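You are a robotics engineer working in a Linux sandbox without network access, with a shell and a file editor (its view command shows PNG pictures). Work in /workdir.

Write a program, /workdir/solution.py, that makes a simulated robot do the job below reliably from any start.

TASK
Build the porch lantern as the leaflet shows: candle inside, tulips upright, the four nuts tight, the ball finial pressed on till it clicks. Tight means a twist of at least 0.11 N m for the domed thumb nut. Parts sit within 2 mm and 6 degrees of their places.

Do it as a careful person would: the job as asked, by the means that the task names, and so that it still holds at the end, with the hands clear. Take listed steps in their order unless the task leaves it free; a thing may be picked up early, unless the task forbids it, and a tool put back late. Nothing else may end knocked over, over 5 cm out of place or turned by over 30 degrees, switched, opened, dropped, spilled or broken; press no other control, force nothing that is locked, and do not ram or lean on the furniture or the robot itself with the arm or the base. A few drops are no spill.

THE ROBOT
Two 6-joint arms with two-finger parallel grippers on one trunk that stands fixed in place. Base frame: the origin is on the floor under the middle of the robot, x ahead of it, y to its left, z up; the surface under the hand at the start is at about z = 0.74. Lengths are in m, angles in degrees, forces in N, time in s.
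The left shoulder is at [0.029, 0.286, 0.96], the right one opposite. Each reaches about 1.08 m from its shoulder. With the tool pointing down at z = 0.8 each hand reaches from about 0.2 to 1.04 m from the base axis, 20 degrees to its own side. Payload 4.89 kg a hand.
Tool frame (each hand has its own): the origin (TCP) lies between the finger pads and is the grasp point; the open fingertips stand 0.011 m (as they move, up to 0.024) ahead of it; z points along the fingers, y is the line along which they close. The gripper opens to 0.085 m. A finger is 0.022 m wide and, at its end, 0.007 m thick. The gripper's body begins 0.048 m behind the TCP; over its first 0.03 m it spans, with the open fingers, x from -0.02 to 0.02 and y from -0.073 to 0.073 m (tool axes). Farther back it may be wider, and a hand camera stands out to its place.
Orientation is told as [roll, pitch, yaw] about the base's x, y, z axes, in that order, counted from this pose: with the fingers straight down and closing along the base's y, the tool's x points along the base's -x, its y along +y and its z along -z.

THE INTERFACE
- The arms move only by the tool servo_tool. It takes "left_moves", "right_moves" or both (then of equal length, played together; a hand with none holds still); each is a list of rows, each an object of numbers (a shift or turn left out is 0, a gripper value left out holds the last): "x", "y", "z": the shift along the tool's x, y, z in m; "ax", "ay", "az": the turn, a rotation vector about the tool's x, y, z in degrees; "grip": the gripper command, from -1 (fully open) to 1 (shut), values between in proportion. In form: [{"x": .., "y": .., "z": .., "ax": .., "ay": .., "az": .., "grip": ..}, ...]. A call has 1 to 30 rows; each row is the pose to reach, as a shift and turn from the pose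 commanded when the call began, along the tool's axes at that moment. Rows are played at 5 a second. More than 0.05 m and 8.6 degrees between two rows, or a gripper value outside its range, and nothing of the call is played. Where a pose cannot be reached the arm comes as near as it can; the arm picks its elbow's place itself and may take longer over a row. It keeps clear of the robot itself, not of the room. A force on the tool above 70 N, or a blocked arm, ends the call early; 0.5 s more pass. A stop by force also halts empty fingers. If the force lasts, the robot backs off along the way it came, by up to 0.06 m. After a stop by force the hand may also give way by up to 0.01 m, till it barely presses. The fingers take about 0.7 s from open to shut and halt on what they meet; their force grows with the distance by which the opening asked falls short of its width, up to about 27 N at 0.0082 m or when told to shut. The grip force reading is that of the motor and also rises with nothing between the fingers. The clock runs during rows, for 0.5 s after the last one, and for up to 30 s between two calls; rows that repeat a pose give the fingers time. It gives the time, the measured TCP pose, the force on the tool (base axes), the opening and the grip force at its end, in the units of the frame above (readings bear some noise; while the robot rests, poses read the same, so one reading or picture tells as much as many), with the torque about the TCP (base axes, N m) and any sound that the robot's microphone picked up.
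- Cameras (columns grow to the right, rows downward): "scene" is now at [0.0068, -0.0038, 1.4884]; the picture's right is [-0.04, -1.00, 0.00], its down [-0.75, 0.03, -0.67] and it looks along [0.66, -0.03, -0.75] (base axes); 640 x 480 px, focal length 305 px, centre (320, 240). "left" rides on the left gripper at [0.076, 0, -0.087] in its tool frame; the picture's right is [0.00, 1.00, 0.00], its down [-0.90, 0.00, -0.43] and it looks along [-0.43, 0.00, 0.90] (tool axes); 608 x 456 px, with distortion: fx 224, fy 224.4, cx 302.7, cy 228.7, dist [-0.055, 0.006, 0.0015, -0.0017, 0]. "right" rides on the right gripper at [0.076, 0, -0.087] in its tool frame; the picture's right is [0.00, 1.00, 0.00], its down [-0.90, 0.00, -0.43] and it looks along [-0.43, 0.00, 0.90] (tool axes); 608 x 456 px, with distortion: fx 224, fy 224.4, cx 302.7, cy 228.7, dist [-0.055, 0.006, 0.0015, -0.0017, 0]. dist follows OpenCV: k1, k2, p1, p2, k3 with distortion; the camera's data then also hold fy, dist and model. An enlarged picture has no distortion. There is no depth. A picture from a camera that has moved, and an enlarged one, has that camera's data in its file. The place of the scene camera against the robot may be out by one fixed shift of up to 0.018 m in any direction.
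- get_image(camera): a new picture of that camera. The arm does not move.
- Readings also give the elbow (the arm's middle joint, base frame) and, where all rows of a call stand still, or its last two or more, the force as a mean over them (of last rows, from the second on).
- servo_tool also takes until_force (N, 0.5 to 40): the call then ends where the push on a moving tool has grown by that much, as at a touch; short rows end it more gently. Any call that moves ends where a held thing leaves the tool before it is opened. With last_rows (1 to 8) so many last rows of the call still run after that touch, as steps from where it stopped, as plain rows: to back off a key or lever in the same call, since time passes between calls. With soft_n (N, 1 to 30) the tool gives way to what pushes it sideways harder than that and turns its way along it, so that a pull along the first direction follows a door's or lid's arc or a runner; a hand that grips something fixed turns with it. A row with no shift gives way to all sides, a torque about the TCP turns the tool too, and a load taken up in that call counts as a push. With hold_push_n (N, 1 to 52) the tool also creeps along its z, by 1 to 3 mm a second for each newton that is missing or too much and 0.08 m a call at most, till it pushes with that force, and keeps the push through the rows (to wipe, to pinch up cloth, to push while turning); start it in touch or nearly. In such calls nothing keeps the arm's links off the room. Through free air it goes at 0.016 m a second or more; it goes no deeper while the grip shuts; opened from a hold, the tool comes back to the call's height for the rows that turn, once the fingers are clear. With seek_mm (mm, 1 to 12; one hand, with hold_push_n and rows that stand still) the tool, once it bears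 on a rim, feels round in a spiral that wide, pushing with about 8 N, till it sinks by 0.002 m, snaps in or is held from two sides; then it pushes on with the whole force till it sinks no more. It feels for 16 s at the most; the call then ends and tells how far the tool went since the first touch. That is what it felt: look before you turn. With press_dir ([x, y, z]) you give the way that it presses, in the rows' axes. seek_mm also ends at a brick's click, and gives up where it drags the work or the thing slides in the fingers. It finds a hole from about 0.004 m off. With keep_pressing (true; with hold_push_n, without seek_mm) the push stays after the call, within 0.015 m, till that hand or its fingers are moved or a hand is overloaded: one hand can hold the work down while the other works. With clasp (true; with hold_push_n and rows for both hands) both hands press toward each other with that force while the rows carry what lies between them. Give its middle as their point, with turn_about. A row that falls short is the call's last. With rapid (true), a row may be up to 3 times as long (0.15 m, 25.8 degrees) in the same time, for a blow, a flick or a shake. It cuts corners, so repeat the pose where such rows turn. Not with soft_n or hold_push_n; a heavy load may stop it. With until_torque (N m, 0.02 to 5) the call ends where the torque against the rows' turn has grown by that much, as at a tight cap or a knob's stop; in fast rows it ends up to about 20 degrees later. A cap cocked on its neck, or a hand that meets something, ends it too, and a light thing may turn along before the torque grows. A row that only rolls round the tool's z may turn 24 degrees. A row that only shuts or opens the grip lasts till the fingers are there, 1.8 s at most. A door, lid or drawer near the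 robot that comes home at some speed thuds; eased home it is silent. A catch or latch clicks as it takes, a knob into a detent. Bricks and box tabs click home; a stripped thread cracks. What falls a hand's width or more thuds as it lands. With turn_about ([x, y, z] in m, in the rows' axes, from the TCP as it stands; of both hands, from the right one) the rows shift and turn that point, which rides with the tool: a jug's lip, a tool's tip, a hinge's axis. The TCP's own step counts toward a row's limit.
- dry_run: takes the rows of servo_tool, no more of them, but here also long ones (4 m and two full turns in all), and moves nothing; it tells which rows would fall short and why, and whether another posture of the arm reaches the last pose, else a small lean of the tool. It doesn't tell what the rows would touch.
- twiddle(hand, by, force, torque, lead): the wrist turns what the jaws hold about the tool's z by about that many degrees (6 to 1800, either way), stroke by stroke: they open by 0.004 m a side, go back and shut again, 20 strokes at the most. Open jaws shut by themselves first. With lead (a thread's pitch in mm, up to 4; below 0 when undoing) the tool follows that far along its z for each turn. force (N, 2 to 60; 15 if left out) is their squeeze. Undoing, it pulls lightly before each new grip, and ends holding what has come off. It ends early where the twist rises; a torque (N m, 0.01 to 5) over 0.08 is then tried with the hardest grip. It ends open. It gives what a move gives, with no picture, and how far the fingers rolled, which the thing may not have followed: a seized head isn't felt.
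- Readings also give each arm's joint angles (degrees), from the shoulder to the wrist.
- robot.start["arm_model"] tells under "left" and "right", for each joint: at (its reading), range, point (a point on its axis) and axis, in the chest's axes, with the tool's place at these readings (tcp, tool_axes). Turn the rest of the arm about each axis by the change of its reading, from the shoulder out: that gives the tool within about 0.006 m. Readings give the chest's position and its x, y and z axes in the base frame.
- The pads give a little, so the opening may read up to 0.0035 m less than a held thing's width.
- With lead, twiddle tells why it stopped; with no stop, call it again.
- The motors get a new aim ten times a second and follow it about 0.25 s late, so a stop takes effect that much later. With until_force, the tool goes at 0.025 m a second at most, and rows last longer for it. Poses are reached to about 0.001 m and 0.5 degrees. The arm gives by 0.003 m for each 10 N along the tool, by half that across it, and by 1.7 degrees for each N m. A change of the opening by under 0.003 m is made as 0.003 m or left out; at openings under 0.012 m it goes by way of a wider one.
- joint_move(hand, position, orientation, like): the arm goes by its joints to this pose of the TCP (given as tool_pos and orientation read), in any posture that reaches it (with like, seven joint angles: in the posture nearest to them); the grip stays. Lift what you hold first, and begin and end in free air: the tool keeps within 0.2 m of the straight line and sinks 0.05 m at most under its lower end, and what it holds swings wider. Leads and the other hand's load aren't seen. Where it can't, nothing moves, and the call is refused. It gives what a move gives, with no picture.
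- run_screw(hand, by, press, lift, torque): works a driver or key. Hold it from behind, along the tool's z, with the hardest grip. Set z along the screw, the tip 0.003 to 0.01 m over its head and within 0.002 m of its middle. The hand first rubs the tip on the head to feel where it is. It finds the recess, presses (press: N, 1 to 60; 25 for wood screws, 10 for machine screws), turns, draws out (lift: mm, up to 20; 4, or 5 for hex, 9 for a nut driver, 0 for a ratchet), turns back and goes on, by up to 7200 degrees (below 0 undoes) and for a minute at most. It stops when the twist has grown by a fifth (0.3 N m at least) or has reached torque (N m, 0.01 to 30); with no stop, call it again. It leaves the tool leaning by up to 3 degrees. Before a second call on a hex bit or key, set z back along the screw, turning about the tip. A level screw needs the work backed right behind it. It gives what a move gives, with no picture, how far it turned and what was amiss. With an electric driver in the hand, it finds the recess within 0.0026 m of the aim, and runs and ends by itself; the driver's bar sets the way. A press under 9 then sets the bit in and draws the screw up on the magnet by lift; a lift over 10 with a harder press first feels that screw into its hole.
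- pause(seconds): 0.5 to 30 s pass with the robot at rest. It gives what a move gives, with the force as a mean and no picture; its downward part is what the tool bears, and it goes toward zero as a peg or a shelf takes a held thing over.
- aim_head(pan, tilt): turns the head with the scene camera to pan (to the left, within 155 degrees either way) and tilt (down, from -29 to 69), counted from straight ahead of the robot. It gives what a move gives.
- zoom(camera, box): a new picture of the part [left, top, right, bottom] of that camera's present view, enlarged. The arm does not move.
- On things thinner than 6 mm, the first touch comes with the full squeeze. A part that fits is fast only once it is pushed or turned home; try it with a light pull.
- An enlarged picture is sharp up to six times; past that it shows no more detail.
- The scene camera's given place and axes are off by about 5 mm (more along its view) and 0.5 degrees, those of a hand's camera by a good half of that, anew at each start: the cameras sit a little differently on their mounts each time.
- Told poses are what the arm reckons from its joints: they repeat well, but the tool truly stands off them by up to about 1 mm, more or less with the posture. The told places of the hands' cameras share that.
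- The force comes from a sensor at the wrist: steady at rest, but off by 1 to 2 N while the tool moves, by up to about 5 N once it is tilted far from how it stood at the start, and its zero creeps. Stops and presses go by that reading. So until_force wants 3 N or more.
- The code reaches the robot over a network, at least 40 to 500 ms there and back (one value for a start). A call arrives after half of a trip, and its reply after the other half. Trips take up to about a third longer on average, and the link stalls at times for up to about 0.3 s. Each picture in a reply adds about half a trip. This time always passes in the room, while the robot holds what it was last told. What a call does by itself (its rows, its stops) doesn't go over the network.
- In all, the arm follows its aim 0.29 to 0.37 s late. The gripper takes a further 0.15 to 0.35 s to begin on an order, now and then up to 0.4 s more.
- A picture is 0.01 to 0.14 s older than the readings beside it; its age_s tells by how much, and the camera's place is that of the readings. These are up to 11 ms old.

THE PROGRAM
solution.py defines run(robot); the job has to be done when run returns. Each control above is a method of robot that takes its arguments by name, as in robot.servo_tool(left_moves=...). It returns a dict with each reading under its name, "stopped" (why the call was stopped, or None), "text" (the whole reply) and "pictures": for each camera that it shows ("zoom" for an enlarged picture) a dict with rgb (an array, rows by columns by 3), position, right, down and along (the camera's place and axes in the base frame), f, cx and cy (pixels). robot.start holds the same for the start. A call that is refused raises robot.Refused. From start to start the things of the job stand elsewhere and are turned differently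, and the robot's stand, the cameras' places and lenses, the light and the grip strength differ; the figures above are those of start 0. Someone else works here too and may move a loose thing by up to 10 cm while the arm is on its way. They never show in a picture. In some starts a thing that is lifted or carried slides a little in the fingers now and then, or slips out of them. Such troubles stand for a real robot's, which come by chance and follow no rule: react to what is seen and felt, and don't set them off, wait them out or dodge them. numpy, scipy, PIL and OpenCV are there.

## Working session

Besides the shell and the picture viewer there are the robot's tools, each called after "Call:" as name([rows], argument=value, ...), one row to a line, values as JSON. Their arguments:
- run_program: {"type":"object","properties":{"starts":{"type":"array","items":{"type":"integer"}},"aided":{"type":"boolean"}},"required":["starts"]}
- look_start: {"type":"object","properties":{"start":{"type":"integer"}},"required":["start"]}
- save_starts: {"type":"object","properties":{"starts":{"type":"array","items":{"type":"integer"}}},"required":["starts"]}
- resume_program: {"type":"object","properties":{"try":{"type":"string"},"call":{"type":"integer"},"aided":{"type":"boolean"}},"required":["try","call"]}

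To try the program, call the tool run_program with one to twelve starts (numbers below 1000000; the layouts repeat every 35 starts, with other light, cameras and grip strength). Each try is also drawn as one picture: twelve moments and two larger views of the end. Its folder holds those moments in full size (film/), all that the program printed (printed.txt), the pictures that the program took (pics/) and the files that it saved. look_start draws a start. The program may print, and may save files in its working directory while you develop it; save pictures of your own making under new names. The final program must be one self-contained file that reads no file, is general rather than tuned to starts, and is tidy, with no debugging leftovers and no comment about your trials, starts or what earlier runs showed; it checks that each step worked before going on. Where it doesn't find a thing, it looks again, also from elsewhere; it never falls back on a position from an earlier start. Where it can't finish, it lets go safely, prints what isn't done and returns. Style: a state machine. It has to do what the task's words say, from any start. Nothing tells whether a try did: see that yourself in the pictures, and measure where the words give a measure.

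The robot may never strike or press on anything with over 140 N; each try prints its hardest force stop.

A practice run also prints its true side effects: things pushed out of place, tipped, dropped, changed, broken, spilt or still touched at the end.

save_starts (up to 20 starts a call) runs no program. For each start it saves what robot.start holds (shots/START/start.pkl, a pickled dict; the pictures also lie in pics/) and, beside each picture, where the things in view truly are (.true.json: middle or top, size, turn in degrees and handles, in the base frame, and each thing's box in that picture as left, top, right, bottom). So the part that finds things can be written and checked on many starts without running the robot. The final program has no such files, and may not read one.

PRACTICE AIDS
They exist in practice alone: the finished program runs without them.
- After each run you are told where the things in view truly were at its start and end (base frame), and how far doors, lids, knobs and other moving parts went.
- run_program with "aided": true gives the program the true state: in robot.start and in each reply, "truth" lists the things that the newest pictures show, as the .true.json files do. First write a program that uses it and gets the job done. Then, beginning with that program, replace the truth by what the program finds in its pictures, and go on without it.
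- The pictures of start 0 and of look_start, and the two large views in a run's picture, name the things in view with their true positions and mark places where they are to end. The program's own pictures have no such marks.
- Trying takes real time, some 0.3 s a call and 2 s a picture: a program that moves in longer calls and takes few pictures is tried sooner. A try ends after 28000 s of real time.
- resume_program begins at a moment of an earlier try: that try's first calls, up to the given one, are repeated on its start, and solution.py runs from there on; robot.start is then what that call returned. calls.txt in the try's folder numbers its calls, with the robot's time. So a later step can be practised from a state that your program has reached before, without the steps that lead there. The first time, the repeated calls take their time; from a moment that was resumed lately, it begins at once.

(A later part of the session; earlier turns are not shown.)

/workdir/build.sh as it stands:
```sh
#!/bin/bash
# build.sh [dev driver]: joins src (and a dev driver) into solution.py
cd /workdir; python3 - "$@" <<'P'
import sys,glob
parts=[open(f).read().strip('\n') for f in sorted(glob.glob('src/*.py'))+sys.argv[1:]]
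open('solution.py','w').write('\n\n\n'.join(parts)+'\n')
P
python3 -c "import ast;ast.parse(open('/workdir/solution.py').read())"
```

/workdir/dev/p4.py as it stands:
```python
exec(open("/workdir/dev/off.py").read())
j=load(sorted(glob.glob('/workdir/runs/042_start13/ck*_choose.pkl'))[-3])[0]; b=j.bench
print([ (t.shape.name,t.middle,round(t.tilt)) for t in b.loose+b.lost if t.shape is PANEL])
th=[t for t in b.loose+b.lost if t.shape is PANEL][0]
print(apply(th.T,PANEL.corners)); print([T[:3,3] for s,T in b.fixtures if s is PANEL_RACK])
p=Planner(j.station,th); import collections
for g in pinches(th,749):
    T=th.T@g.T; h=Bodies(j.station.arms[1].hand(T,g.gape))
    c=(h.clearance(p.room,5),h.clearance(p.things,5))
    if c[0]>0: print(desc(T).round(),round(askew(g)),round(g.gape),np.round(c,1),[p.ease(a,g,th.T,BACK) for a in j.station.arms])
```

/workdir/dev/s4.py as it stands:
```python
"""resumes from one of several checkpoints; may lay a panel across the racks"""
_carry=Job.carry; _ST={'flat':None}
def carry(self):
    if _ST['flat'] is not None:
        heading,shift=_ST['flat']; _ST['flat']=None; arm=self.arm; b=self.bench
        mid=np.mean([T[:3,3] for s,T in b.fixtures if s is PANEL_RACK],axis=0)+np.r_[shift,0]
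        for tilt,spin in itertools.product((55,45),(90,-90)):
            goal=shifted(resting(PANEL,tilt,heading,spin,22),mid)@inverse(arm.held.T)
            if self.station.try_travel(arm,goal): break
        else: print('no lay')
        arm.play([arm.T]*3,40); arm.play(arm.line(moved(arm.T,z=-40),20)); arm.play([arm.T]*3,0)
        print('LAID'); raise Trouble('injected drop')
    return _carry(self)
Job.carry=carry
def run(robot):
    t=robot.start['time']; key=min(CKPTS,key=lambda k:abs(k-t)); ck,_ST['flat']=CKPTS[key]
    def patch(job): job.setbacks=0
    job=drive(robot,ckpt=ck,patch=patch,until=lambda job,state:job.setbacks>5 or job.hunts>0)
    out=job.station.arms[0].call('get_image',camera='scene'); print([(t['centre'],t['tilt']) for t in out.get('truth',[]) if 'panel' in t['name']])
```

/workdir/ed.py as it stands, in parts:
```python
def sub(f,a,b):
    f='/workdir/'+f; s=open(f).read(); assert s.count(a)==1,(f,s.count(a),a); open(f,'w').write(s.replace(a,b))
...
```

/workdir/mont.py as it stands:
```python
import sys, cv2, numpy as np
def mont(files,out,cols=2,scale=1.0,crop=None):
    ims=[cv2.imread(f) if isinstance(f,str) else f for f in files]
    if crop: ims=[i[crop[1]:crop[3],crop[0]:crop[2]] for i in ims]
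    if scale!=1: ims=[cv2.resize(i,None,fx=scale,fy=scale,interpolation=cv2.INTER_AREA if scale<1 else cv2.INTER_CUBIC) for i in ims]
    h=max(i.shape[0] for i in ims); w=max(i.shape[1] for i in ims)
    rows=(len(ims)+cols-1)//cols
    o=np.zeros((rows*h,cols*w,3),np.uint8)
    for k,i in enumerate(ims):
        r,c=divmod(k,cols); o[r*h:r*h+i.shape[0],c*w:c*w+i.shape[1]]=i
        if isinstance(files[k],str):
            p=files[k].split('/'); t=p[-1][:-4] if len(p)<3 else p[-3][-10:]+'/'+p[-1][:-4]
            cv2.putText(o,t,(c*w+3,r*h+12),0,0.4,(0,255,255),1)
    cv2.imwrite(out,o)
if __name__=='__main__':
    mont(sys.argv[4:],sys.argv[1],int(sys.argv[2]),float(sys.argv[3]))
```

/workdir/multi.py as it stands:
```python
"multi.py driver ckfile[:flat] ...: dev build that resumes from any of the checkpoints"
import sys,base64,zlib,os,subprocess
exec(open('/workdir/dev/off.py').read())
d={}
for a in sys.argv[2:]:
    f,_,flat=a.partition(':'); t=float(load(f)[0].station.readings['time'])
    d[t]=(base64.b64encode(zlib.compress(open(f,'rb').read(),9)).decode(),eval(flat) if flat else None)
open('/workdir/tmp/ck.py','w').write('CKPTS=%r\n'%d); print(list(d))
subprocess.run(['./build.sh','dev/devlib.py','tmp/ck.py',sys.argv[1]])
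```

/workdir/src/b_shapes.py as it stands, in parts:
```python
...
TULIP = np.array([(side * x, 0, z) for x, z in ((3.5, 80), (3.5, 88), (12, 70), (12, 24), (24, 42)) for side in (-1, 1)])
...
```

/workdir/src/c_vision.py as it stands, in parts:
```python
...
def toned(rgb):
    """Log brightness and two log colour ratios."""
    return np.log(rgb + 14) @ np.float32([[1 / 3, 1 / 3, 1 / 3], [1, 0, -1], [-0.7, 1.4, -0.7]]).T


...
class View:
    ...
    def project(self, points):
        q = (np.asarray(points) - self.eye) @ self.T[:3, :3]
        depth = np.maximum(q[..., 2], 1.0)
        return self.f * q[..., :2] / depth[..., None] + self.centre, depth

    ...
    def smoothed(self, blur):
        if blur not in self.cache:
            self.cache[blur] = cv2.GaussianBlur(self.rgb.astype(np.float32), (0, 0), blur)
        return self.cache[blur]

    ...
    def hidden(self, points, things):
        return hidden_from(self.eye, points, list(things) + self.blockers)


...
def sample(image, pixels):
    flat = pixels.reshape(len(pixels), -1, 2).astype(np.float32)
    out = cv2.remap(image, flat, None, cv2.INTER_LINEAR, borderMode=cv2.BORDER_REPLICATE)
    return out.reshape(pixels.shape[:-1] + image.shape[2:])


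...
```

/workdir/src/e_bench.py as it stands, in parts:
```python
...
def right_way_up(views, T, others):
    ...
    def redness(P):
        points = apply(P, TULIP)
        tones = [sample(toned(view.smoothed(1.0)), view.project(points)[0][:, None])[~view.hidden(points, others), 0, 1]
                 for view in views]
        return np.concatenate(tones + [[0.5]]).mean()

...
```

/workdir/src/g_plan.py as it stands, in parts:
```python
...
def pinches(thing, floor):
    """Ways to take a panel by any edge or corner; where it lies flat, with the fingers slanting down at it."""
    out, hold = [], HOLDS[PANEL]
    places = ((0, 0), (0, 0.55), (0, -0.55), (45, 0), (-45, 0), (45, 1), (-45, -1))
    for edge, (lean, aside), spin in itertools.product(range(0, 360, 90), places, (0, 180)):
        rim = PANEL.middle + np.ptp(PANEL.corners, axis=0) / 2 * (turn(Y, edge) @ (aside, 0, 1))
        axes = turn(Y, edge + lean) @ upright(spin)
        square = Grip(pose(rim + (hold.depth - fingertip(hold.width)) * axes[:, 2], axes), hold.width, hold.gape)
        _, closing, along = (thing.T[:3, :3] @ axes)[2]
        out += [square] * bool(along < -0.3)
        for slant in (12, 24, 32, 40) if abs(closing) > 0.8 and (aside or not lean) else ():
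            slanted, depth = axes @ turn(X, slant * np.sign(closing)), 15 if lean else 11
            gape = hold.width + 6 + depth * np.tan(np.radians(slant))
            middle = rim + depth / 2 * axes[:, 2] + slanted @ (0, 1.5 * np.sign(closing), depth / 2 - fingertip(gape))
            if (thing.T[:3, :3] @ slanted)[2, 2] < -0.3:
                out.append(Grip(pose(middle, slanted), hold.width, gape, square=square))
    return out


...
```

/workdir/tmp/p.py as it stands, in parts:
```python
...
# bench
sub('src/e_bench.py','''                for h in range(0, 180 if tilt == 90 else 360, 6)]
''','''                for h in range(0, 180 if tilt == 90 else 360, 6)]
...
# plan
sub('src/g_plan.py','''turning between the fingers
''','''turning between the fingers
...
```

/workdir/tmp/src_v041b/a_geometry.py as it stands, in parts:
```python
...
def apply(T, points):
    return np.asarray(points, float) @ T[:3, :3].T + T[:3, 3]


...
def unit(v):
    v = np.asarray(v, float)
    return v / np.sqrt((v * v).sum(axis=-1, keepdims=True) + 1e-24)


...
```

```bash
cd /workdir; sed -i 's/spin,22),mid/spin,31),mid/; s/for tilt,spin in itertools.product((55,45),(90,-90)):/for tilt,spin,heading in itertools.product((55,45),(90,-90),(heading,heading+180)):/' dev/s4.py; python3 multi.py dev/s4.py runs/042_start3/ck0250_choose.pkl "runs/042_start7/ck0285_choose.pkl:(180,(10,0))"; grep -v "verify\|lantern\|  . held\|align\|lower\|EXTRA" runs/043_start9/log.txt | cut -c1-150 | head -n 40
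```

```text
[571.2, 677.1]
 [224 t=541 k67] choose panel 
 [224 t=541 k67] hunt panel 
  . tulip 1.01 0.45
  . tulip 0.67 0.49
  . found a panel [474.5 123.3 817.3] tilt 36.75 merit 0.75
 [229 t=556 k71] choose panel 
 [229 t=556 k71] locate panel right
  . measure finial [352.28  73.91 757.18   0.    83.5  -63.63] 0.82 1.0 71
 [232 t=597 k72] approach panel right
  . plan stage [-16.04   0.    18.5  180.   -90.     0.  ] [359.64  59.07 775.21 180.    -6.5  -63.63] -109.43
  . measure finial [352.15  74.08 757.36  -0.    83.51 -63.62] 0.72 1.0 149
 [235 t=608 k73] grasp panel right
  . free [-0.38 -0.65 -0.36  0.37 -0.19  0.28]
  . grasp 32.5 20.5 21 [-0.7  0.5  0.8] [-0.37 -0.65 -0.46  0.37 -0.19  0.28]
 [239 t=620 k73] lift panel right
 [241 t=621 k74] set_down panel right
  . down 0.29 [0.8 0.4 0.6]
 [245 t=632 k75] leave panel right
 [247 t=636 k75] choose panel right
 [247 t=636 k75] locate panel right
  . tulip 0.77 0.41
  . measure panel [458.34 153.76 771.37  36.91   0.02  28.24] 0.79 0.91 110
 [249 t=641 k76] approach panel right
  . plan stage [-23.92   0.   120.43 180.     0.   180.  ] [ 471.5    78.74  867.67  143.09   -0.02 -151.76] -85.35
  . tulip 0.33 0.32
  . tulip 0.55 0.36
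  . measure panel [458.29 153.99 771.03  36.98  -0.06  28.22] 0.8 0.94 179
 [252 t=649 k77] grasp panel right
  . free [-0.   -0.42 -0.19 -0.02 -0.09 -0.29]
  . grasp 30.3 4.8 5.2 [0.3 0.1 0.8] [-0.09 -0.46 -0.21 -0.02 -0.09 -0.29]
 [256 t=658 k77] lift panel right
 [258 t=660 k78] set_down panel right
  . down 0.07 [-0.5  0.7  1.1]
 [262 t=672 k79] leave panel right
 [262 t=672 k79] regrip panel right
  . measure panel [ 402.02 -189.03  748.84    0.      0.     29.88] 0.96 0.98 37
 [267 t=680 k80] lift panel right
 [269 t=682 k81] carry panel right
 [281 t=700 k87] insert panel right
 [283 t=710 k87] release panel right
```

Call:
resume_program(try="042_start7", call=285, aided=true)

```text
start 7: the program ran to its end; ended at 835 s after 62 calls; force stops 0; side effects: none; picture: runs/045_start7/film.png
truly, at the start (base frame, m): lantern base middle [0.682, 0.003, 0.828], turned 19.0 degrees; candle holder middle [0.634, -0.334, 0.758], turned -59.0 degrees; battery candle middle [0.519, -0.227, 0.78], turned 94.0 degrees; grooved corner post middle [0.648, 0.141, 0.809], turned -91.0 degrees; tulip panel middle [0.619, -0.139, 0.807], turned -91.0 degrees; grooved corner post middle [0.728, 0.14, 0.809], turned -91.0 degrees; tulip panel middle [0.664, -0.139, 0.807], turned -91.0 degrees; grooved corner post middle [0.649, 0.201, 0.809], turned -1.0 degrees; tulip panel middle [0.709, -0.14, 0.807], turned -91.0 degrees; grooved corner post middle [0.729, 0.2, 0.809], turned -1.0 degrees; tulip panel middle [0.754, -0.141, 0.807], turned -91.0 degrees; lantern top frame middle [0.726, 0.315, 0.766], turned -91.0 degrees; lantern roof middle [0.814, -0.278, 0.778], turned -39.0 degrees; domed thumb nut middle [0.768, 0.126, 0.756], turned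 22.0 degrees; domed thumb nut middle [0.525, 0.225, 0.756], turned 71.0 degrees; domed thumb nut middle [0.537, 0.101, 0.756], turned -120.0 degrees
truly, at the end (base frame, m): lantern base middle [0.681, 0.004, 0.828], turned 17.0 degrees; candle holder middle [0.681, 0.004, 0.776], turned -37.0 degrees; battery candle middle [0.681, 0.005, 0.801], turned 101.0 degrees; grooved corner post middle [0.714, 0.067, 0.827], turned -163.0 degrees; tulip panel middle [0.728, 0.019, 0.828], turned -72.0 degrees; grooved corner post middle [0.618, 0.037, 0.827], turned -73.0 degrees; tulip panel middle [0.696, -0.043, 0.828], turned 17.0 degrees; grooved corner post middle [0.743, -0.029, 0.827], turned 107.0 degrees; tulip panel middle [0.667, 0.052, 0.828], turned -163.0 degrees; grooved corner post middle [0.648, -0.059, 0.827], turned 18.0 degrees; tulip panel middle [0.633, -0.01, 0.828], turned 108.0 degrees; lantern top frame middle [0.726, 0.315, 0.766], turned -91.0 degrees; lantern roof middle [0.814, -0.278, 0.778], turned -38.0 degrees; domed thumb nut middle [0.768, 0.126, 0.756], turned 22.0 degrees; domed thumb nut middle [0.525, 0.225, 0.756], turned 71.0 degrees; domed thumb nut middle [0.537, 0.101, 0.756], turned -120.0 degrees
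LAID
carry: injected drop
the lantern is built
[([0.728, 0.019, 0.828], 0), ([0.696, -0.043, 0.828], 0), ([0.667, 0.052, 0.828], 0), ([0.633, -0.01, 0.828], 0)]
```

```bash
cd /workdir; grep -v "verify\|lantern\|align\|lower\|EXTRA" runs/045_start7/log.txt | cut -c1-150 | sed -n 10,62p; ls runs/045_start7/k*.jpg | head -20 | tr '\n' ' '; python3 mont.py tmp/m.png 4 0.62 $(ls runs/045_start7/k*panel.jpg | sed -n 4,11p)
```

```text
 [293 t=695 k96] lift panel right
  . held  [ 0.22 -0.1   0.07 -0.03 -0.05  0.29] 0.79 1.0 56 0.79 0.81
 [295 t=696 k97] carry panel right
# carry: injected drop
  . 
 [300 t=712 k97] recover panel right
 [302 t=716 k97] choose panel 
 [302 t=716 k97] hunt panel 
  . tulip 0.82 0.29
  . tulip 0.38 0.47
  . tulip 0.37 0.4
  . tulip 0.37 0.39
  . found a panel [ 696.5 -139.5  787.5] tilt 51.55 merit 0.83
 [306 t=726 k101] choose panel 
 [306 t=726 k101] locate panel right
  . tulip 0.82 0.3
  . measure panel [ 742.04 -140.18  750.99   51.49    0.03  -90.84] 0.8 0.82 98
 [308 t=760 k102] approach panel right
  . plan stage [ 23.92   0.   120.43 180.     0.    -0.  ] [ 647.46 -162.75  825.95 -128.51    0.03  -90.84] -86.69
  . tulip 0.35 0.37
  . tulip 0.59 0.33
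  . measure panel [ 741.93 -140.16  750.8    51.39    0.13  -90.84] 0.8 0.91 195
 [310 t=766 k103] grasp panel right
  . free [-0.17 -0.02  0.51  0.21  0.26 -0.08]
  . grasp 19.4 4.9 5.2 [0.3 0.9 1.5] [-0.17 -0.02  0.51  0.31  0.26 -0.08]
 [316 t=778 k103] lift panel right
  . held  [ 0.21 -0.14  0.09  0.19  0.12 -0.05] 0.89 1.0 53 0.89 0.89
 [318 t=779 k104] set_down panel right
  . held  [ 0.12 -0.07  0.11  0.16 -0.03 -0.19] 0.89 0.88 51 0.89 0.9
  . down 0.28 [ 0.7 -0.4  0.6]
 [322 t=790 k105] leave panel right
 [322 t=790 k105] regrip panel right
  . measure panel [ 628.85 -276.97  748.8    -0.      0.    179.73] 0.95 0.94 54
 [327 t=797 k106] lift panel right
  . held  [-0.06  0.    0.07 -0.12 -0.15 -0.02] 0.87 0.92 52 0.87 0.91
 [329 t=799 k107] carry panel right
  . held  [ 0.06 -0.02  0.01  0.01  0.01 -0.01] 0.92 1.0 59 0.92 0.93
 [334 t=809 k110] insert panel right
 [335 t=811 k110] missed panel right
  . held  [ 0.02 -0.05  0.01 -0.   -0.03  0.04] 0.92 1.0 58 0.92 0.93
 [340 t=816 k113] insert panel right
 [342 t=825 k113] release panel right
 [344 t=829 k113] check panel right
  . fitted panel [-0.02 -0.08  0.21 -0.11  0.02  0.36] 0.98 1.0 58 0.98 0.95
# fitted a panel
 [345 t=829 k115] choose panel right
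 [345 t=829 k115] finish panel right
 [346 t=835 k115] report panel right
runs/045_start7/k094_panel.jpg runs/045_start7/k095_panel.jpg runs/045_start7/k096_panel.jpg runs/045_start7/k097_base.jpg runs/045_start7/k098_base.jpg runs/045_start7/k099_panel.jpg runs/045_start7/k100_panel.jpg runs/045_start7/k101_panel.jpg runs/045_start7/k102_panel.jpg runs/045_start7/k103_panel.jpg runs/045_start7/k104_panel.jpg runs/045_start7/k105_panel.jpg runs/045_start7/k106_panel.jpg runs/045_start7/k107_panel.jpg runs/045_start7/k108_base.jpg runs/045_start7/k109_base.jpg runs/045_start7/k110_panel.jpg runs/045_start7/k111_base.jpg runs/045_start7/k112_base.jpg runs/045_start7/k113_base.jpg 
```

View /workdir/tmp/m.png

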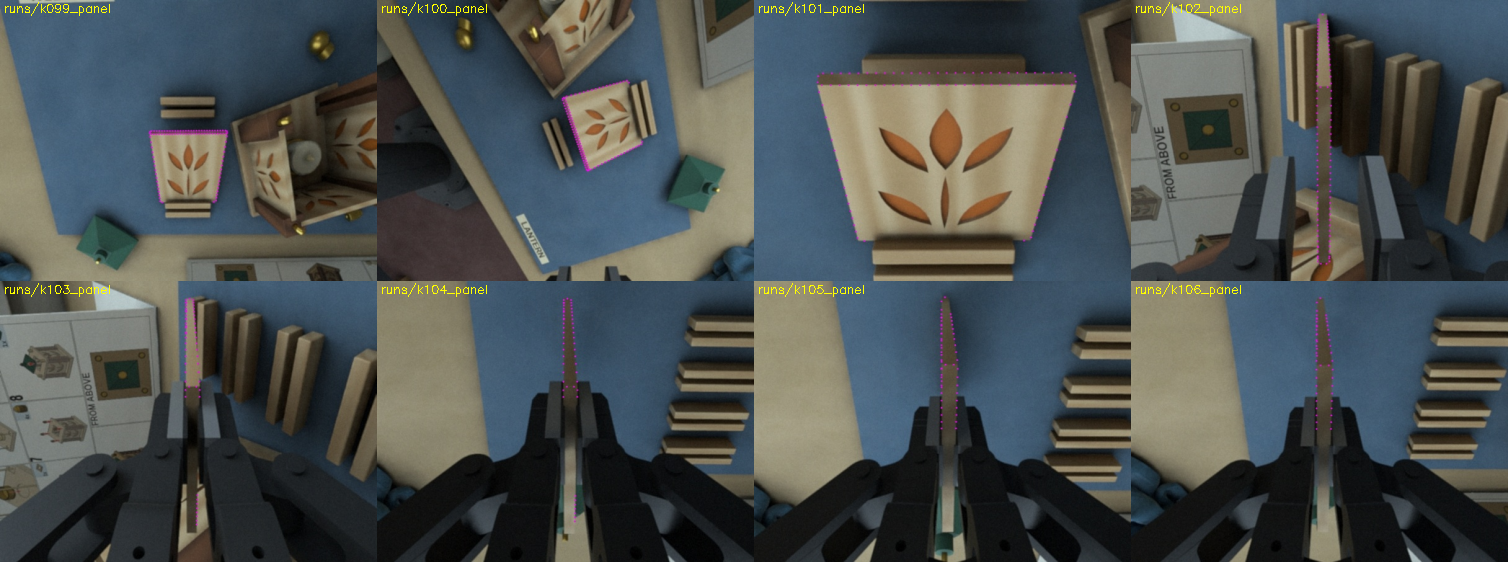

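```bash
cd /workdir; python3 - <<'P'
from ed import sub,cut
sub('src/e_bench.py','''        points = apply(P, TULIP)
        tones = [sample(toned(view.smoothed(1.0)), view.project(points)[0][:, None])[~view.hidden(points, others), 0, 1]
                 for view in views]
''','''        points = apply(P, TULIP)
        tones = [sample(toned(view.smoothed(1.0)), view.project(points)[0][:, None])[~view.hidden(points, others), 0, 1]
                 for view in views if abs(unit(view.eye - points[0]) @ P[:3, 1]) > 0.25]
''')
P
python3 multi.py dev/s4.py runs/042_start3/ck0250_choose.pkl "runs/042_start7/ck0285_choose.pkl:(270,(-5,-22))"
```

```text
[571.2, 677.1]
```

Call:
resume_program(try="042_start7", call=285, aided=true)

```text
start 7: the program ran to its end; ended at 864 s after 37 calls; force stops 0; side effects: none; picture: runs/046_start7/film.png
truly, at the start (base frame, m): lantern base middle [0.682, 0.003, 0.828], turned 19.0 degrees; candle holder middle [0.634, -0.334, 0.758], turned -59.0 degrees; battery candle middle [0.519, -0.227, 0.78], turned 94.0 degrees; grooved corner post middle [0.648, 0.141, 0.809], turned -91.0 degrees; tulip panel middle [0.619, -0.139, 0.807], turned -91.0 degrees; grooved corner post middle [0.728, 0.14, 0.809], turned -91.0 degrees; tulip panel middle [0.664, -0.139, 0.807], turned -91.0 degrees; grooved corner post middle [0.649, 0.201, 0.809], turned -1.0 degrees; tulip panel middle [0.709, -0.14, 0.807], turned -91.0 degrees; grooved corner post middle [0.729, 0.2, 0.809], turned -1.0 degrees; tulip panel middle [0.754, -0.141, 0.807], turned -91.0 degrees; lantern top frame middle [0.726, 0.315, 0.766], turned -91.0 degrees; lantern roof middle [0.814, -0.278, 0.778], turned -39.0 degrees; domed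 thumb nut middle [0.768, 0.126, 0.756], turned 22.0 degrees; domed thumb nut middle [0.525, 0.225, 0.756], turned 71.0 degrees; domed thumb nut middle [0.537, 0.101, 0.756], turned -120.0 degrees
truly, at the end (base frame, m): lantern base middle [0.681, 0.004, 0.828], turned 18.0 degrees; candle holder middle [0.681, 0.004, 0.776], turned -36.0 degrees; battery candle middle [0.681, 0.004, 0.801], turned 101.0 degrees; grooved corner post middle [0.714, 0.067, 0.827], turned -162.0 degrees; tulip panel middle [0.728, 0.019, 0.828], turned -72.0 degrees; grooved corner post middle [0.618, 0.036, 0.827], turned -72.0 degrees; tulip panel middle [0.696, -0.043, 0.828], turned 17.0 degrees; grooved corner post middle [0.744, -0.029, 0.827], turned 108.0 degrees; tulip panel middle [0.667, 0.052, 0.828], turned -162.0 degrees; grooved corner post middle [0.649, -0.059, 0.827], turned 18.0 degrees; tulip panel middle [0.681, -0.178, 0.767], turned 180.0 degrees; lantern top frame middle [0.726, 0.315, 0.766], turned -91.0 degrees; lantern roof middle [0.814, -0.278, 0.778], turned -38.0 degrees; domed thumb nut middle [0.768, 0.126, 0.756], turned 22.0 degrees; domed thumb nut middle [0.525, 0.225, 0.756], turned 71.0 degrees; domed thumb nut middle [0.537, 0.101, 0.756], turned -120.0 degrees
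LAID
carry: injected drop
choose: no way to take a panel
choose: no way to take a panel
choose: no way to take a panel
choose: no way to take a panel
choose: no way to take a panel
[([0.728, 0.019, 0.828], 0), ([0.696, -0.043, 0.828], 0), ([0.667, 0.052, 0.828], 0), ([0.681, -0.178, 0.767], 105)]
```

```bash
cd /workdir; grep "found a" runs/046_start7/log.txt; cd dev; sed -i "s#runs/042_start13/ck\*_choose.pkl'))\[-3\]#runs/'+sys.argv[1]+'/ck*_choose.pkl'))[int(sys.argv[2])]#" p4.py; OMP_NUM_THREADS=1 python3 p4.py 046_start7 -2; cd ..; python3 mont.py tmp/m.png 2 1 $(ls runs/046_start7/k*panel.jpg | sed -n 4,5p)
```

```text
  . found a panel [ 680.9 -178.5  768. ] tilt 105.56 merit 0.84
  . found a panel [ 680.9 -178.5  767.9] tilt 105.42 merit 0.84
  . found a panel [ 680.8 -178.4  767.8] tilt 105.44 merit 0.85
  . found a panel [ 680.7 -178.4  768.1] tilt 105.54 merit 0.85
  . found a panel [ 680.7 -178.5  768.1] tilt 105.58 merit 0.84
[('panel', array([ 680.75, -178.37,  768.09]), 106)]
[[ 637.65 -121.42  780.82]
 [ 636.9  -233.18  749.75]
 [ 637.6  -122.81  785.83]
 [ 636.85 -234.57  754.76]
 [ 724.64 -122.17  781.42]
 [ 723.89 -233.93  750.35]
 [ 724.6  -123.56  786.43]
 [ 723.85 -235.32  755.36]]
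[array([ 708.79, -140.04,  748.78]), array([ 753.79, -140.74,  748.82]), array([ 664.01, -139.33,  748.78]), array([ 618.89, -138.57,  748.75])]
[ 734. -182.  779.  122.   16.  -90.] 90 18 [  0.8 -18. ] [None, None]
[ 732. -182.  781.  130.   16.  -90.] 90 20 [ 1.4 -4.5] [None, None]
[ 734. -182.  779. -122.  -16.   90.] 90 18 [ 0.8 -5.7] [None, None]
[ 732. -182.  781. -130.  -16.   90.] 90 20 [ 1.4 -4.5] [None, None]
[ 736. -151.  786.  114.   16.  -90.] 90 16 [ 2.4 -7.1] [None, None]
[ 734. -151.  788.  122.   16.  -90.] 90 18 [ 5.  -1.9] [None, None]
[ 732. -152.  790.  130.   16.  -90.] 90 20 [5.  0.1] [None, None]
[ 736. -151.  786. -114.  -16.   90.] 90 16 [ 2.4 -7.1] [None, None]
[ 734. -151.  788. -122.  -16.   90.] 90 18 [ 5.  -1.9] [None, None]
[ 732. -152.  790. -130.  -16.   90.] 90 20 [5.  0.1] [None, None]
[ 731. -118.  790.  113.   11.  -44.] 135 14 [  5.  -31.7] [None, None]
[ 730. -120.  793.  125.   11.  -44.] 135 18 [  5.  -11.2] [None, None]
[ 729. -122.  795.  133.   11.  -44.] 135 21 [ 5.  -7.7] [None, None]
[ 728. -123.  796.  141.   11.  -44.] 135 24 [ 5.  -3.2] [None, None]
[ 731. -118.  790. -113.  -11.  136.] 135 14 [  5.  -31.7] [None, None]
[ 730. -120.  793. -125.  -11.  136.] 135 18 [  5.  -34.3] [None, None]
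[ 729. -122.  795. -133.  -11.  136.] 135 21 [  5. -25.] [None, None]
[ 728. -123.  796. -141.  -11.  136.] 135 24 [  5.  -25.2] [None, None]
[ 681. -112.  792.  118.   -0.   -0.] 180 14 [  5.  -41.9] [None, None]
[ 681. -114.  795.  130.   -0.   -0.] 180 16 [  5.  -46.9] [None, None]
[ 681. -116.  797.  138.   -0.   -0.] 180 18 [  5.  -53.8] [None, None]
[ 681. -118.  799.  146.   -0.   -0.] 180 20 [  5.  -36.7] [None, None]
[ 681. -112.  792. -118.    0.  180.] 180 14 [  5.  -41.9] [None, None]
[ 681. -114.  795. -130.    0.  180.] 180 16 [  5.  -46.9] [None, None]
[ 681. -116.  797. -138.    0.  180.] 180 18 [  5.  -53.8] [None, None]
[ 681. -118.  799. -146.    0.  180.] 180 20 [  5.  -36.7] [None, None]
[ 657. -111.  792.  118.   -0.   -0.] 180 14 [  5.  -38.7] [None, None]
[ 657. -114.  795.  130.   -0.   -0.] 180 16 [  5.  -39.4] [None, None]
[ 657. -116.  797.  138.   -0.   -0.] 180 18 [  5.  -41.7] [None, None]
[ 657. -118.  798.  146.   -0.   -0.] 180 20 [  5. -45.] [None, None]
[ 657. -111.  792. -118.    0.  180.] 180 14 [  5.  -38.7] [None, None]
[ 657. -114.  795. -130.    0.  180.] 180 16 [  5.  -39.4] [None, None]
[ 657. -116.  797. -138.    0.  180.] 180 18 [  5.  -41.7] [None, None]
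[ 657. -118.  798. -146.    0.  180.] 180 20 [  5. -45.] [None, None]
[ 705. -112.  792.  118.   -0.   -0.] 180 14 [  5.  -44.4] [None, None]
[ 705. -114.  796.  130.   -0.   -0.] 180 16 [  5.  -54.4] [None, None]
[ 705. -116.  797.  138.   -0.   -0.] 180 18 [  5.  -48.1] [None, None]
[ 705. -119.  799.  146.   -0.   -0.] 180 20 [  5.  -30.3] [None, None]
[ 705. -112.  792. -118.    0.  180.] 180 14 [  5.  -44.4] [None, None]
[ 705. -114.  796. -130.    0.  180.] 180 16 [  5.  -54.4] [None, None]
[ 705. -116.  797. -138.    0.  180.] 180 18 [  5.  -48.1] [None, None]
[ 705. -119.  799. -146.    0.  180.] 180 20 [  5.  -30.3] [None, None]
[ 631. -117.  790.  113.  -11.   43.] 135 14 [ 4.5 -9.7] [None, None]
[ 632. -119.  793.  125.  -11.   43.] 135 18 [ 5.  -0.9] [None, None]
[ 633. -121.  794.  133.  -11.   43.] 135 21 [ 5.  -1.9] [None, None]
[ 635. -122.  796.  141.  -11.   43.] 135 24 [  5.  -13.4] [None, None]
[ 631. -117.  790. -113.   11. -137.] 135 14 [4.5 0.2] [None, None]
[ 632. -119.  793. -125.   11. -137.] 135 18 [ 5.  -0.9] [None, None]
[ 633. -121.  794. -133.   11. -137.] 135 21 [ 5.  -0.4] [None, None]
[ 635. -122.  796. -141.   11. -137.] 135 24 [ 5.  -0.9] [None, None]
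[ 731. -118.  790.  113.   11.  -44.] 135 14 [  5.  -31.7] [None, None]
[ 730. -120.  793.  125.   11.  -44.] 135 18 [  5.  -11.2] [None, None]
[ 729. -122.  795.  133.   11.  -44.] 135 21 [ 5.  -7.7] [None, None]
[ 728. -123.  796.  141.   11.  -44.] 135 24 [ 5.  -3.2] [None, None]
[ 731. -118.  790. -113.  -11.  136.] 135 14 [  5.  -31.7] [None, None]
[ 730. -120.  793. -125.  -11.  136.] 135 18 [  5.  -34.3] [None, None]
[ 729. -122.  795. -133.  -11.  136.] 135 21 [  5. -25.] [None, None]
[ 728. -123.  796. -141.  -11.  136.] 135 24 [  5.  -25.2] [None, None]
[ 627. -181.  779.  122.  -16.   90.] 90 18 [ 0.1 -8.6] [None, None]
[ 629. -181.  780.  130.  -16.   90.] 90 20 [ 0.8 -8.3] [None, None]
[ 627. -181.  779. -122.   16.  -90.] 90 18 [ 0.1 -8.6] [None, None]
[ 629. -181.  780. -130.   16.  -90.] 90 20 [ 0.8 -8.3] [None, None]
[ 626. -150.  785.  114.  -16.   90.] 90 16 [ 0.4 -6.2] [None, None]
[ 628. -150.  787.  122.  -16.   90.] 90 18 [ 5.  -6.4] [None, None]
[ 629. -151.  789.  130.  -16.   90.] 90 20 [ 5.  -5.6] [None, None]
[ 626. -150.  785. -114.   16.  -90.] 90 16 [ 0.4 -6.2] [None, None]
[ 628. -150.  787. -122.   16.  -90.] 90 18 [ 5.  -6.4] [None, None]
[ 629. -151.  789. -130.   16.  -90.] 90 20 [ 5.  -5.6] [None, None]
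[ 631. -117.  790.  113.  -11.   43.] 135 14 [ 4.5 -9.7] [None, None]
[ 632. -119.  793.  125.  -11.   43.] 135 18 [ 5.  -0.9] [None, None]
[ 633. -121.  794.  133.  -11.   43.] 135 21 [ 5.  -1.9] [None, None]
[ 635. -122.  796.  141.  -11.   43.] 135 24 [  5.  -13.4] [None, None]
[ 631. -117.  790. -113.   11. -137.] 135 14 [4.5 0.2] [None, None]
[ 632. -119.  793. -125.   11. -137.] 135 18 [ 5.  -0.9] [None, None]
[ 633. -121.  794. -133.   11. -137.] 135 21 [ 5.  -0.4] [None, None]
[ 635. -122.  796. -141.   11. -137.] 135 24 [ 5.  -0.9] [None, None]
```

View /workdir/tmp/m.png

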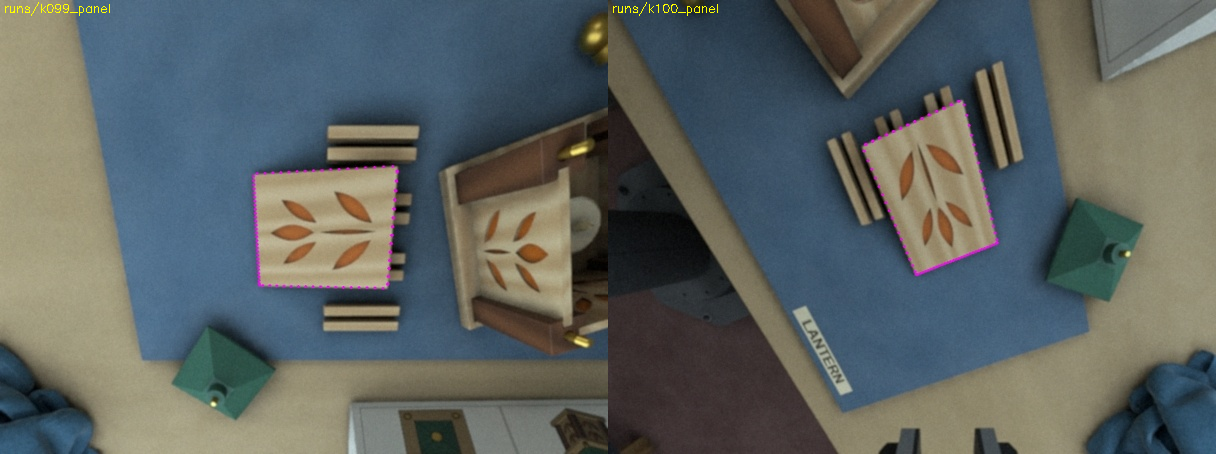

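```bash
cd /workdir; python3 - <<'P'
from ed import sub,cut
sub('src/g_plan.py','''    places = ((0, 0), (0, 0.55), (0, -0.55), (45, 0), (-45, 0), (45, 1), (-45, -1))
''','''    places = [(0, aside) for aside in (0, 0.5, -0.5, 0.8, -0.8)] + [(45, 0), (-45, 0), (45, 1), (-45, -1), (22, 1), (-22, -1)]
''')
sub('src/g_plan.py','for slant in (12, 24, 32, 40) if','for slant in (12, 24, 32, 40, 48) if')
P
cd dev; OMP_NUM_THREADS=1 python3 p4.py 046_start7 -2 | awk '$0 !~ /None, None/ || $0 ~ /\[ *[0-9.]+ +[0-9.]+ *\] \[/' | tail -n +11; echo;  OMP_NUM_THREADS=1 python3 p4.py 042_start13 -3 | awk '$0 !~ /None, None/ || $0 ~ /\[ *[0-9.]+ +[0-9.]+ *\] \[/' | tail -n +11
```

```text
[ 732. -138.  794.  130.   16.  -90.] 90 20 [5.  1.7] [None, None]
[ 730. -138.  795.  138.   16.  -90.] 90 23 [5.  2.7] [None, None]
[ 732. -138.  794. -130.  -16.   90.] 90 20 [5.  1.7] [None, None]
[ 730. -138.  795. -138.  -16.   90.] 90 23 [5.  2.7] [None, None]
[ 726. -125.  797.  149.   11.  -44.] 135 28 [5.  3.3] [None, np.float64(1.6311097268186847)]
[ 728. -125.  796.  136.   14.  -68.] 112 24 [5.  2.8] [None, None]
[ 727. -126.  797.  144.   14.  -68.] 112 28 [5.  3.4] [None, None]
[ 631. -117.  790. -113.   11. -137.] 135 14 [4.5 0.2] [None, None]
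[ 726. -125.  797.  149.   11.  -44.] 135 28 [5.  3.3] [None, np.float64(1.6311097268186847)]
[ 631. -117.  790. -113.   11. -137.] 135 14 [4.5 0.2] [None, None]
```

```bash
cd /workdir; python3 multi.py dev/s4.py runs/042_start3/ck0250_choose.pkl "runs/042_start7/ck0285_choose.pkl:(270,(-5,-22))"
```

```text
[571.2, 677.1]
```

Call:
resume_program(try="042_start7", call=285, aided=true)

```text
start 7: the program ran to its end; ended at 851 s after 39 calls; force stops 0; side effects: none; picture: runs/047_start7/film.png
truly, at the start (base frame, m): lantern base middle [0.682, 0.003, 0.828], turned 19.0 degrees; candle holder middle [0.634, -0.334, 0.758], turned -59.0 degrees; battery candle middle [0.519, -0.227, 0.78], turned 94.0 degrees; grooved corner post middle [0.648, 0.141, 0.809], turned -91.0 degrees; tulip panel middle [0.619, -0.139, 0.807], turned -91.0 degrees; grooved corner post middle [0.728, 0.14, 0.809], turned -91.0 degrees; tulip panel middle [0.664, -0.139, 0.807], turned -91.0 degrees; grooved corner post middle [0.649, 0.201, 0.809], turned -1.0 degrees; tulip panel middle [0.709, -0.14, 0.807], turned -91.0 degrees; grooved corner post middle [0.729, 0.2, 0.809], turned -1.0 degrees; tulip panel middle [0.754, -0.141, 0.807], turned -91.0 degrees; lantern top frame middle [0.726, 0.315, 0.766], turned -91.0 degrees; lantern roof middle [0.814, -0.278, 0.778], turned -39.0 degrees; domed thumb nut middle [0.768, 0.126, 0.756], turned 22.0 degrees; domed thumb nut middle [0.525, 0.225, 0.756], turned 71.0 degrees; domed thumb nut middle [0.537, 0.101, 0.756], turned -120.0 degrees
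truly, at the end (base frame, m): lantern base middle [0.681, 0.004, 0.828], turned 18.0 degrees; candle holder middle [0.681, 0.004, 0.776], turned -36.0 degrees; battery candle middle [0.681, 0.004, 0.801], turned 101.0 degrees; grooved corner post middle [0.714, 0.067, 0.827], turned -162.0 degrees; tulip panel middle [0.728, 0.019, 0.828], turned -72.0 degrees; grooved corner post middle [0.618, 0.036, 0.827], turned -72.0 degrees; tulip panel middle [0.696, -0.043, 0.828], turned 17.0 degrees; grooved corner post middle [0.744, -0.029, 0.827], turned 108.0 degrees; tulip panel middle [0.667, 0.052, 0.828], turned -162.0 degrees; grooved corner post middle [0.649, -0.059, 0.827], turned 18.0 degrees; tulip panel middle [0.684, -0.182, 0.766], turned 180.0 degrees; lantern top frame middle [0.726, 0.315, 0.766], turned -91.0 degrees; lantern roof middle [0.814, -0.278, 0.778], turned -38.0 degrees; domed thumb nut middle [0.768, 0.126, 0.756], turned 22.0 degrees; domed thumb nut middle [0.525, 0.225, 0.756], turned 71.0 degrees; domed thumb nut middle [0.537, 0.101, 0.756], turned -120.0 degrees
LAID
carry: injected drop
approach: no way to take the panel
choose: no way to take a panel
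approach: no way to take the panel
choose: no way to take a panel
approach: no way to take the panel
[([0.728, 0.019, 0.828], 0), ([0.696, -0.043, 0.828], 0), ([0.667, 0.052, 0.828], 0), ([0.684, -0.182, 0.766], 104)]
```

```bash
cd /workdir; grep -v "verify\|lantern\|align\|lower\|EXTRA\|tulip" runs/047_start7/log.txt | cut -c1-150 | sed -n 16,70p; python3 mont.py tmp/m.png 4 0.62 $(ls runs/047_start7/k*panel.jpg | sed -n 6,13p)
```

```text
 [301 t=712 k97] choose panel 
 [301 t=712 k97] hunt panel 
  . found a panel [ 683.6 -182.7  767.1] tilt 104.63 merit 0.84
 [305 t=721 k101] choose panel 
 [305 t=721 k101] locate panel right
  . measure panel [ 683.68 -126.18  780.31  104.5    -0.64   -0.2 ] 0.83 0.82 96
 [307 t=758 k102] approach panel right
# approach: no way to take the panel
  . 
 [307 t=758 k102] recover panel right
 [309 t=762 k103] choose panel 
# choose: no way to take a panel
  . 
 [309 t=762 k103] recover panel 
 [309 t=762 k103] choose panel 
 [309 t=762 k103] hunt panel 
  . found a panel [ 683.7 -182.7  767.4] tilt 104.52 merit 0.86
 [313 t=770 k107] choose panel 
 [313 t=770 k107] locate panel right
  . measure panel [ 683.87 -126.06  779.74  104.08   -0.48   -0.18] 0.73 0.81 111
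 [315 t=804 k108] approach panel right
# approach: no way to take the panel
  . 
 [315 t=804 k108] recover panel right
 [317 t=808 k109] choose panel 
# choose: no way to take a panel
  . 
 [317 t=808 k109] recover panel 
 [317 t=808 k109] choose panel 
 [317 t=808 k109] hunt panel 
  . found a panel [ 683.6 -182.6  767. ] tilt 104.5 merit 0.86
 [321 t=815 k113] choose panel 
 [321 t=815 k113] locate panel right
  . measure panel [ 684.02 -125.97  779.47  104.06   -0.44   -0.19] 0.74 0.8 111
 [323 t=850 k114] approach panel right
# approach: no way to take the panel
  . 
 [323 t=850 k114] recover panel right
```

View /workdir/tmp/m.png

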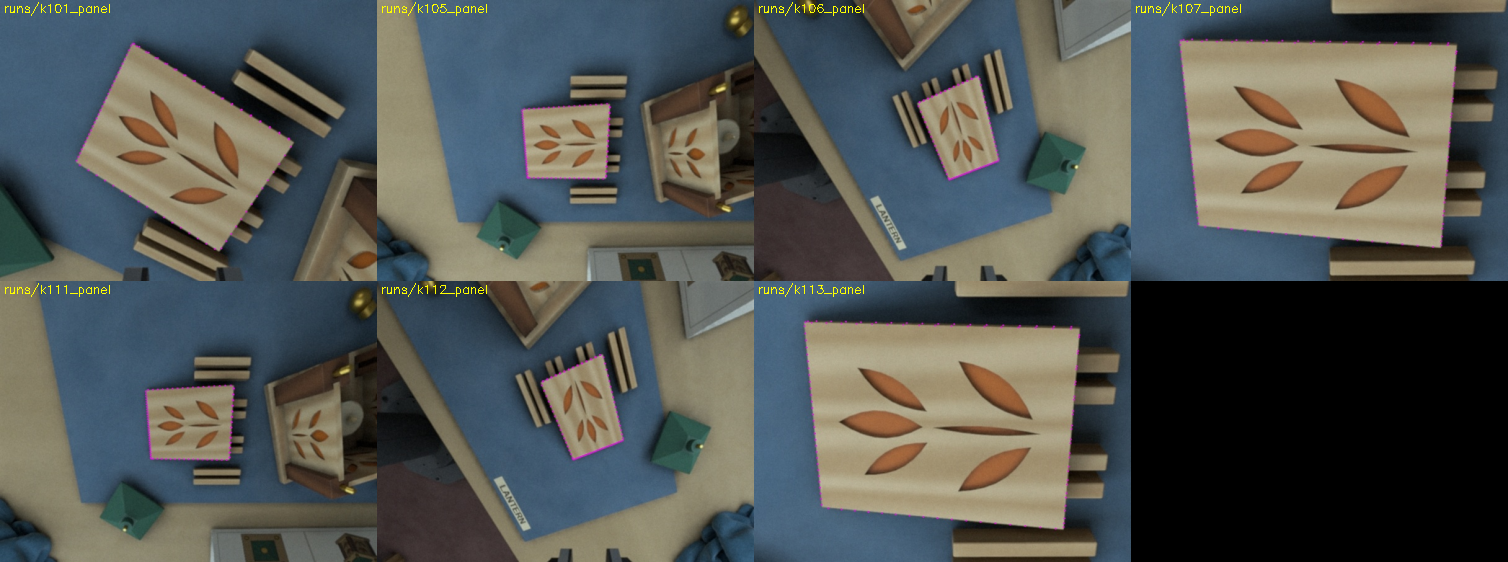

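```bash
cd /workdir; python3 multi.py dev/s4.py runs/042_start3/ck0250_choose.pkl "runs/042_start7/ck0285_choose.pkl:(270,(-5,2))"
```

```text
[571.2, 677.1]
```

Call:
resume_program(try="042_start7", call=285, aided=true)

```text
start 7: the program ran to its end; ended at 833 s after 65 calls; force stops 0; side effects: none; picture: runs/048_start7/film.png
truly, at the start (base frame, m): lantern base middle [0.682, 0.003, 0.828], turned 19.0 degrees; candle holder middle [0.634, -0.334, 0.758], turned -59.0 degrees; battery candle middle [0.519, -0.227, 0.78], turned 94.0 degrees; grooved corner post middle [0.648, 0.141, 0.809], turned -91.0 degrees; tulip panel middle [0.619, -0.139, 0.807], turned -91.0 degrees; grooved corner post middle [0.728, 0.14, 0.809], turned -91.0 degrees; tulip panel middle [0.664, -0.139, 0.807], turned -91.0 degrees; grooved corner post middle [0.649, 0.201, 0.809], turned -1.0 degrees; tulip panel middle [0.709, -0.14, 0.807], turned -91.0 degrees; grooved corner post middle [0.729, 0.2, 0.809], turned -1.0 degrees; tulip panel middle [0.754, -0.141, 0.807], turned -91.0 degrees; lantern top frame middle [0.726, 0.315, 0.766], turned -91.0 degrees; lantern roof middle [0.814, -0.278, 0.778], turned -39.0 degrees; domed thumb nut middle [0.768, 0.126, 0.756], turned 22.0 degrees; domed thumb nut middle [0.525, 0.225, 0.756], turned 71.0 degrees; domed thumb nut middle [0.537, 0.101, 0.756], turned -120.0 degrees
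truly, at the end (base frame, m): lantern base middle [0.681, 0.004, 0.828], turned 18.0 degrees; candle holder middle [0.681, 0.004, 0.776], turned -36.0 degrees; battery candle middle [0.681, 0.004, 0.801], turned 101.0 degrees; grooved corner post middle [0.714, 0.067, 0.827], turned -162.0 degrees; tulip panel middle [0.728, 0.019, 0.828], turned -72.0 degrees; grooved corner post middle [0.618, 0.036, 0.827], turned -73.0 degrees; tulip panel middle [0.696, -0.043, 0.828], turned 17.0 degrees; grooved corner post middle [0.744, -0.029, 0.827], turned 108.0 degrees; tulip panel middle [0.667, 0.052, 0.828], turned -162.0 degrees; grooved corner post middle [0.648, -0.059, 0.827], turned 18.0 degrees; tulip panel middle [0.632, -0.011, 0.828], turned -73.0 degrees; lantern top frame middle [0.726, 0.315, 0.766], turned -91.0 degrees; lantern roof middle [0.814, -0.278, 0.778], turned -38.0 degrees; domed thumb nut middle [0.768, 0.126, 0.756], turned 22.0 degrees; domed thumb nut middle [0.525, 0.225, 0.756], turned 71.0 degrees; domed thumb nut middle [0.537, 0.101, 0.756], turned -120.0 degrees
LAID
carry: injected drop
the lantern is built
[([0.728, 0.019, 0.828], 0), ([0.696, -0.043, 0.828], 0), ([0.667, 0.052, 0.828], 0), ([0.632, -0.011, 0.828], 0)]
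```

```bash
cd /workdir; grep -v "verify\|lantern\|align\|lower\|EXTRA\|tulip" runs/048_start7/log.txt | cut -c1-150 | sed -n 16,70p; python3 mont.py tmp/m.png 4 0.62 $(ls runs/048_start7/k*panel.jpg | sed -n 6,13p)
```

```text
 [301 t=712 k97] choose panel 
 [301 t=712 k97] hunt panel 
  . found a panel [ 684.2 -128.   785.4] tilt 53.76 merit 0.74
 [305 t=721 k101] choose panel 
 [305 t=721 k101] locate panel right
  . measure panel [684.5  -80.85 750.92  54.04   0.24  -0.51] 0.81 0.82 110
 [308 t=754 k102] approach panel right
  . plan stage [-34.8    0.   120.43 180.     0.   180.  ] [ 649.14 -178.02  821.79  125.96   -0.24  179.49] -86.07
  . measure panel [684.58 -80.89 750.88  54.     0.09  -0.52] 0.81 0.91 230
 [310 t=761 k103] grasp panel right
  . free [ 0.11  0.35 -0.01 -0.1  -0.18 -0.1 ]
  . grasp 19.6 4.9 5.2 [2.6 0.5 0.4] [ 0.11  0.29 -0.09 -0.1  -0.18 -0.1 ]
 [316 t=773 k103] lift panel right
  . held  [-0.02  0.24  0.    0.04  0.   -0.29] 0.85 0.94 43 0.85 0.85
 [318 t=774 k104] set_down panel right
  . held  [-0.08  0.27  0.01 -0.17 -0.04 -0.17] 0.91 0.81 40 0.91 0.94
  . down 0.45 [ 0.3 -1.   0.7]
 [322 t=784 k105] leave panel right
 [322 t=784 k105] regrip panel right
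  . measure panel [ 629.25 -277.52  748.8     0.1     0.     -0.38] 0.9 0.88 56
 [327 t=791 k106] lift panel right
  . held  [-0.14  0.02  0.05 -0.19 -0.1  -0.05] 0.86 0.9 60 0.86 0.9
 [329 t=793 k107] carry panel right
  . held  [-0.01 -0.03 -0.02 -0.1   0.05  0.04] 0.92 0.99 61 0.92 0.94
 [337 t=807 k110] insert panel right
 [338 t=809 k110] missed panel right
  . held  [-0.04  0.   -0.01 -0.09 -0.06  0.03] 0.92 1.0 61 0.92 0.93
 [343 t=814 k113] insert panel right
 [345 t=823 k113] release panel right
 [347 t=827 k113] check panel right
  . fitted panel [-0.02  0.    0.17 -0.23  0.02  0.02] 0.97 1.0 52 0.97 0.94
# fitted a panel
 [348 t=827 k115] choose panel right
 [348 t=827 k115] finish panel right
 [349 t=833 k115] report panel right
```

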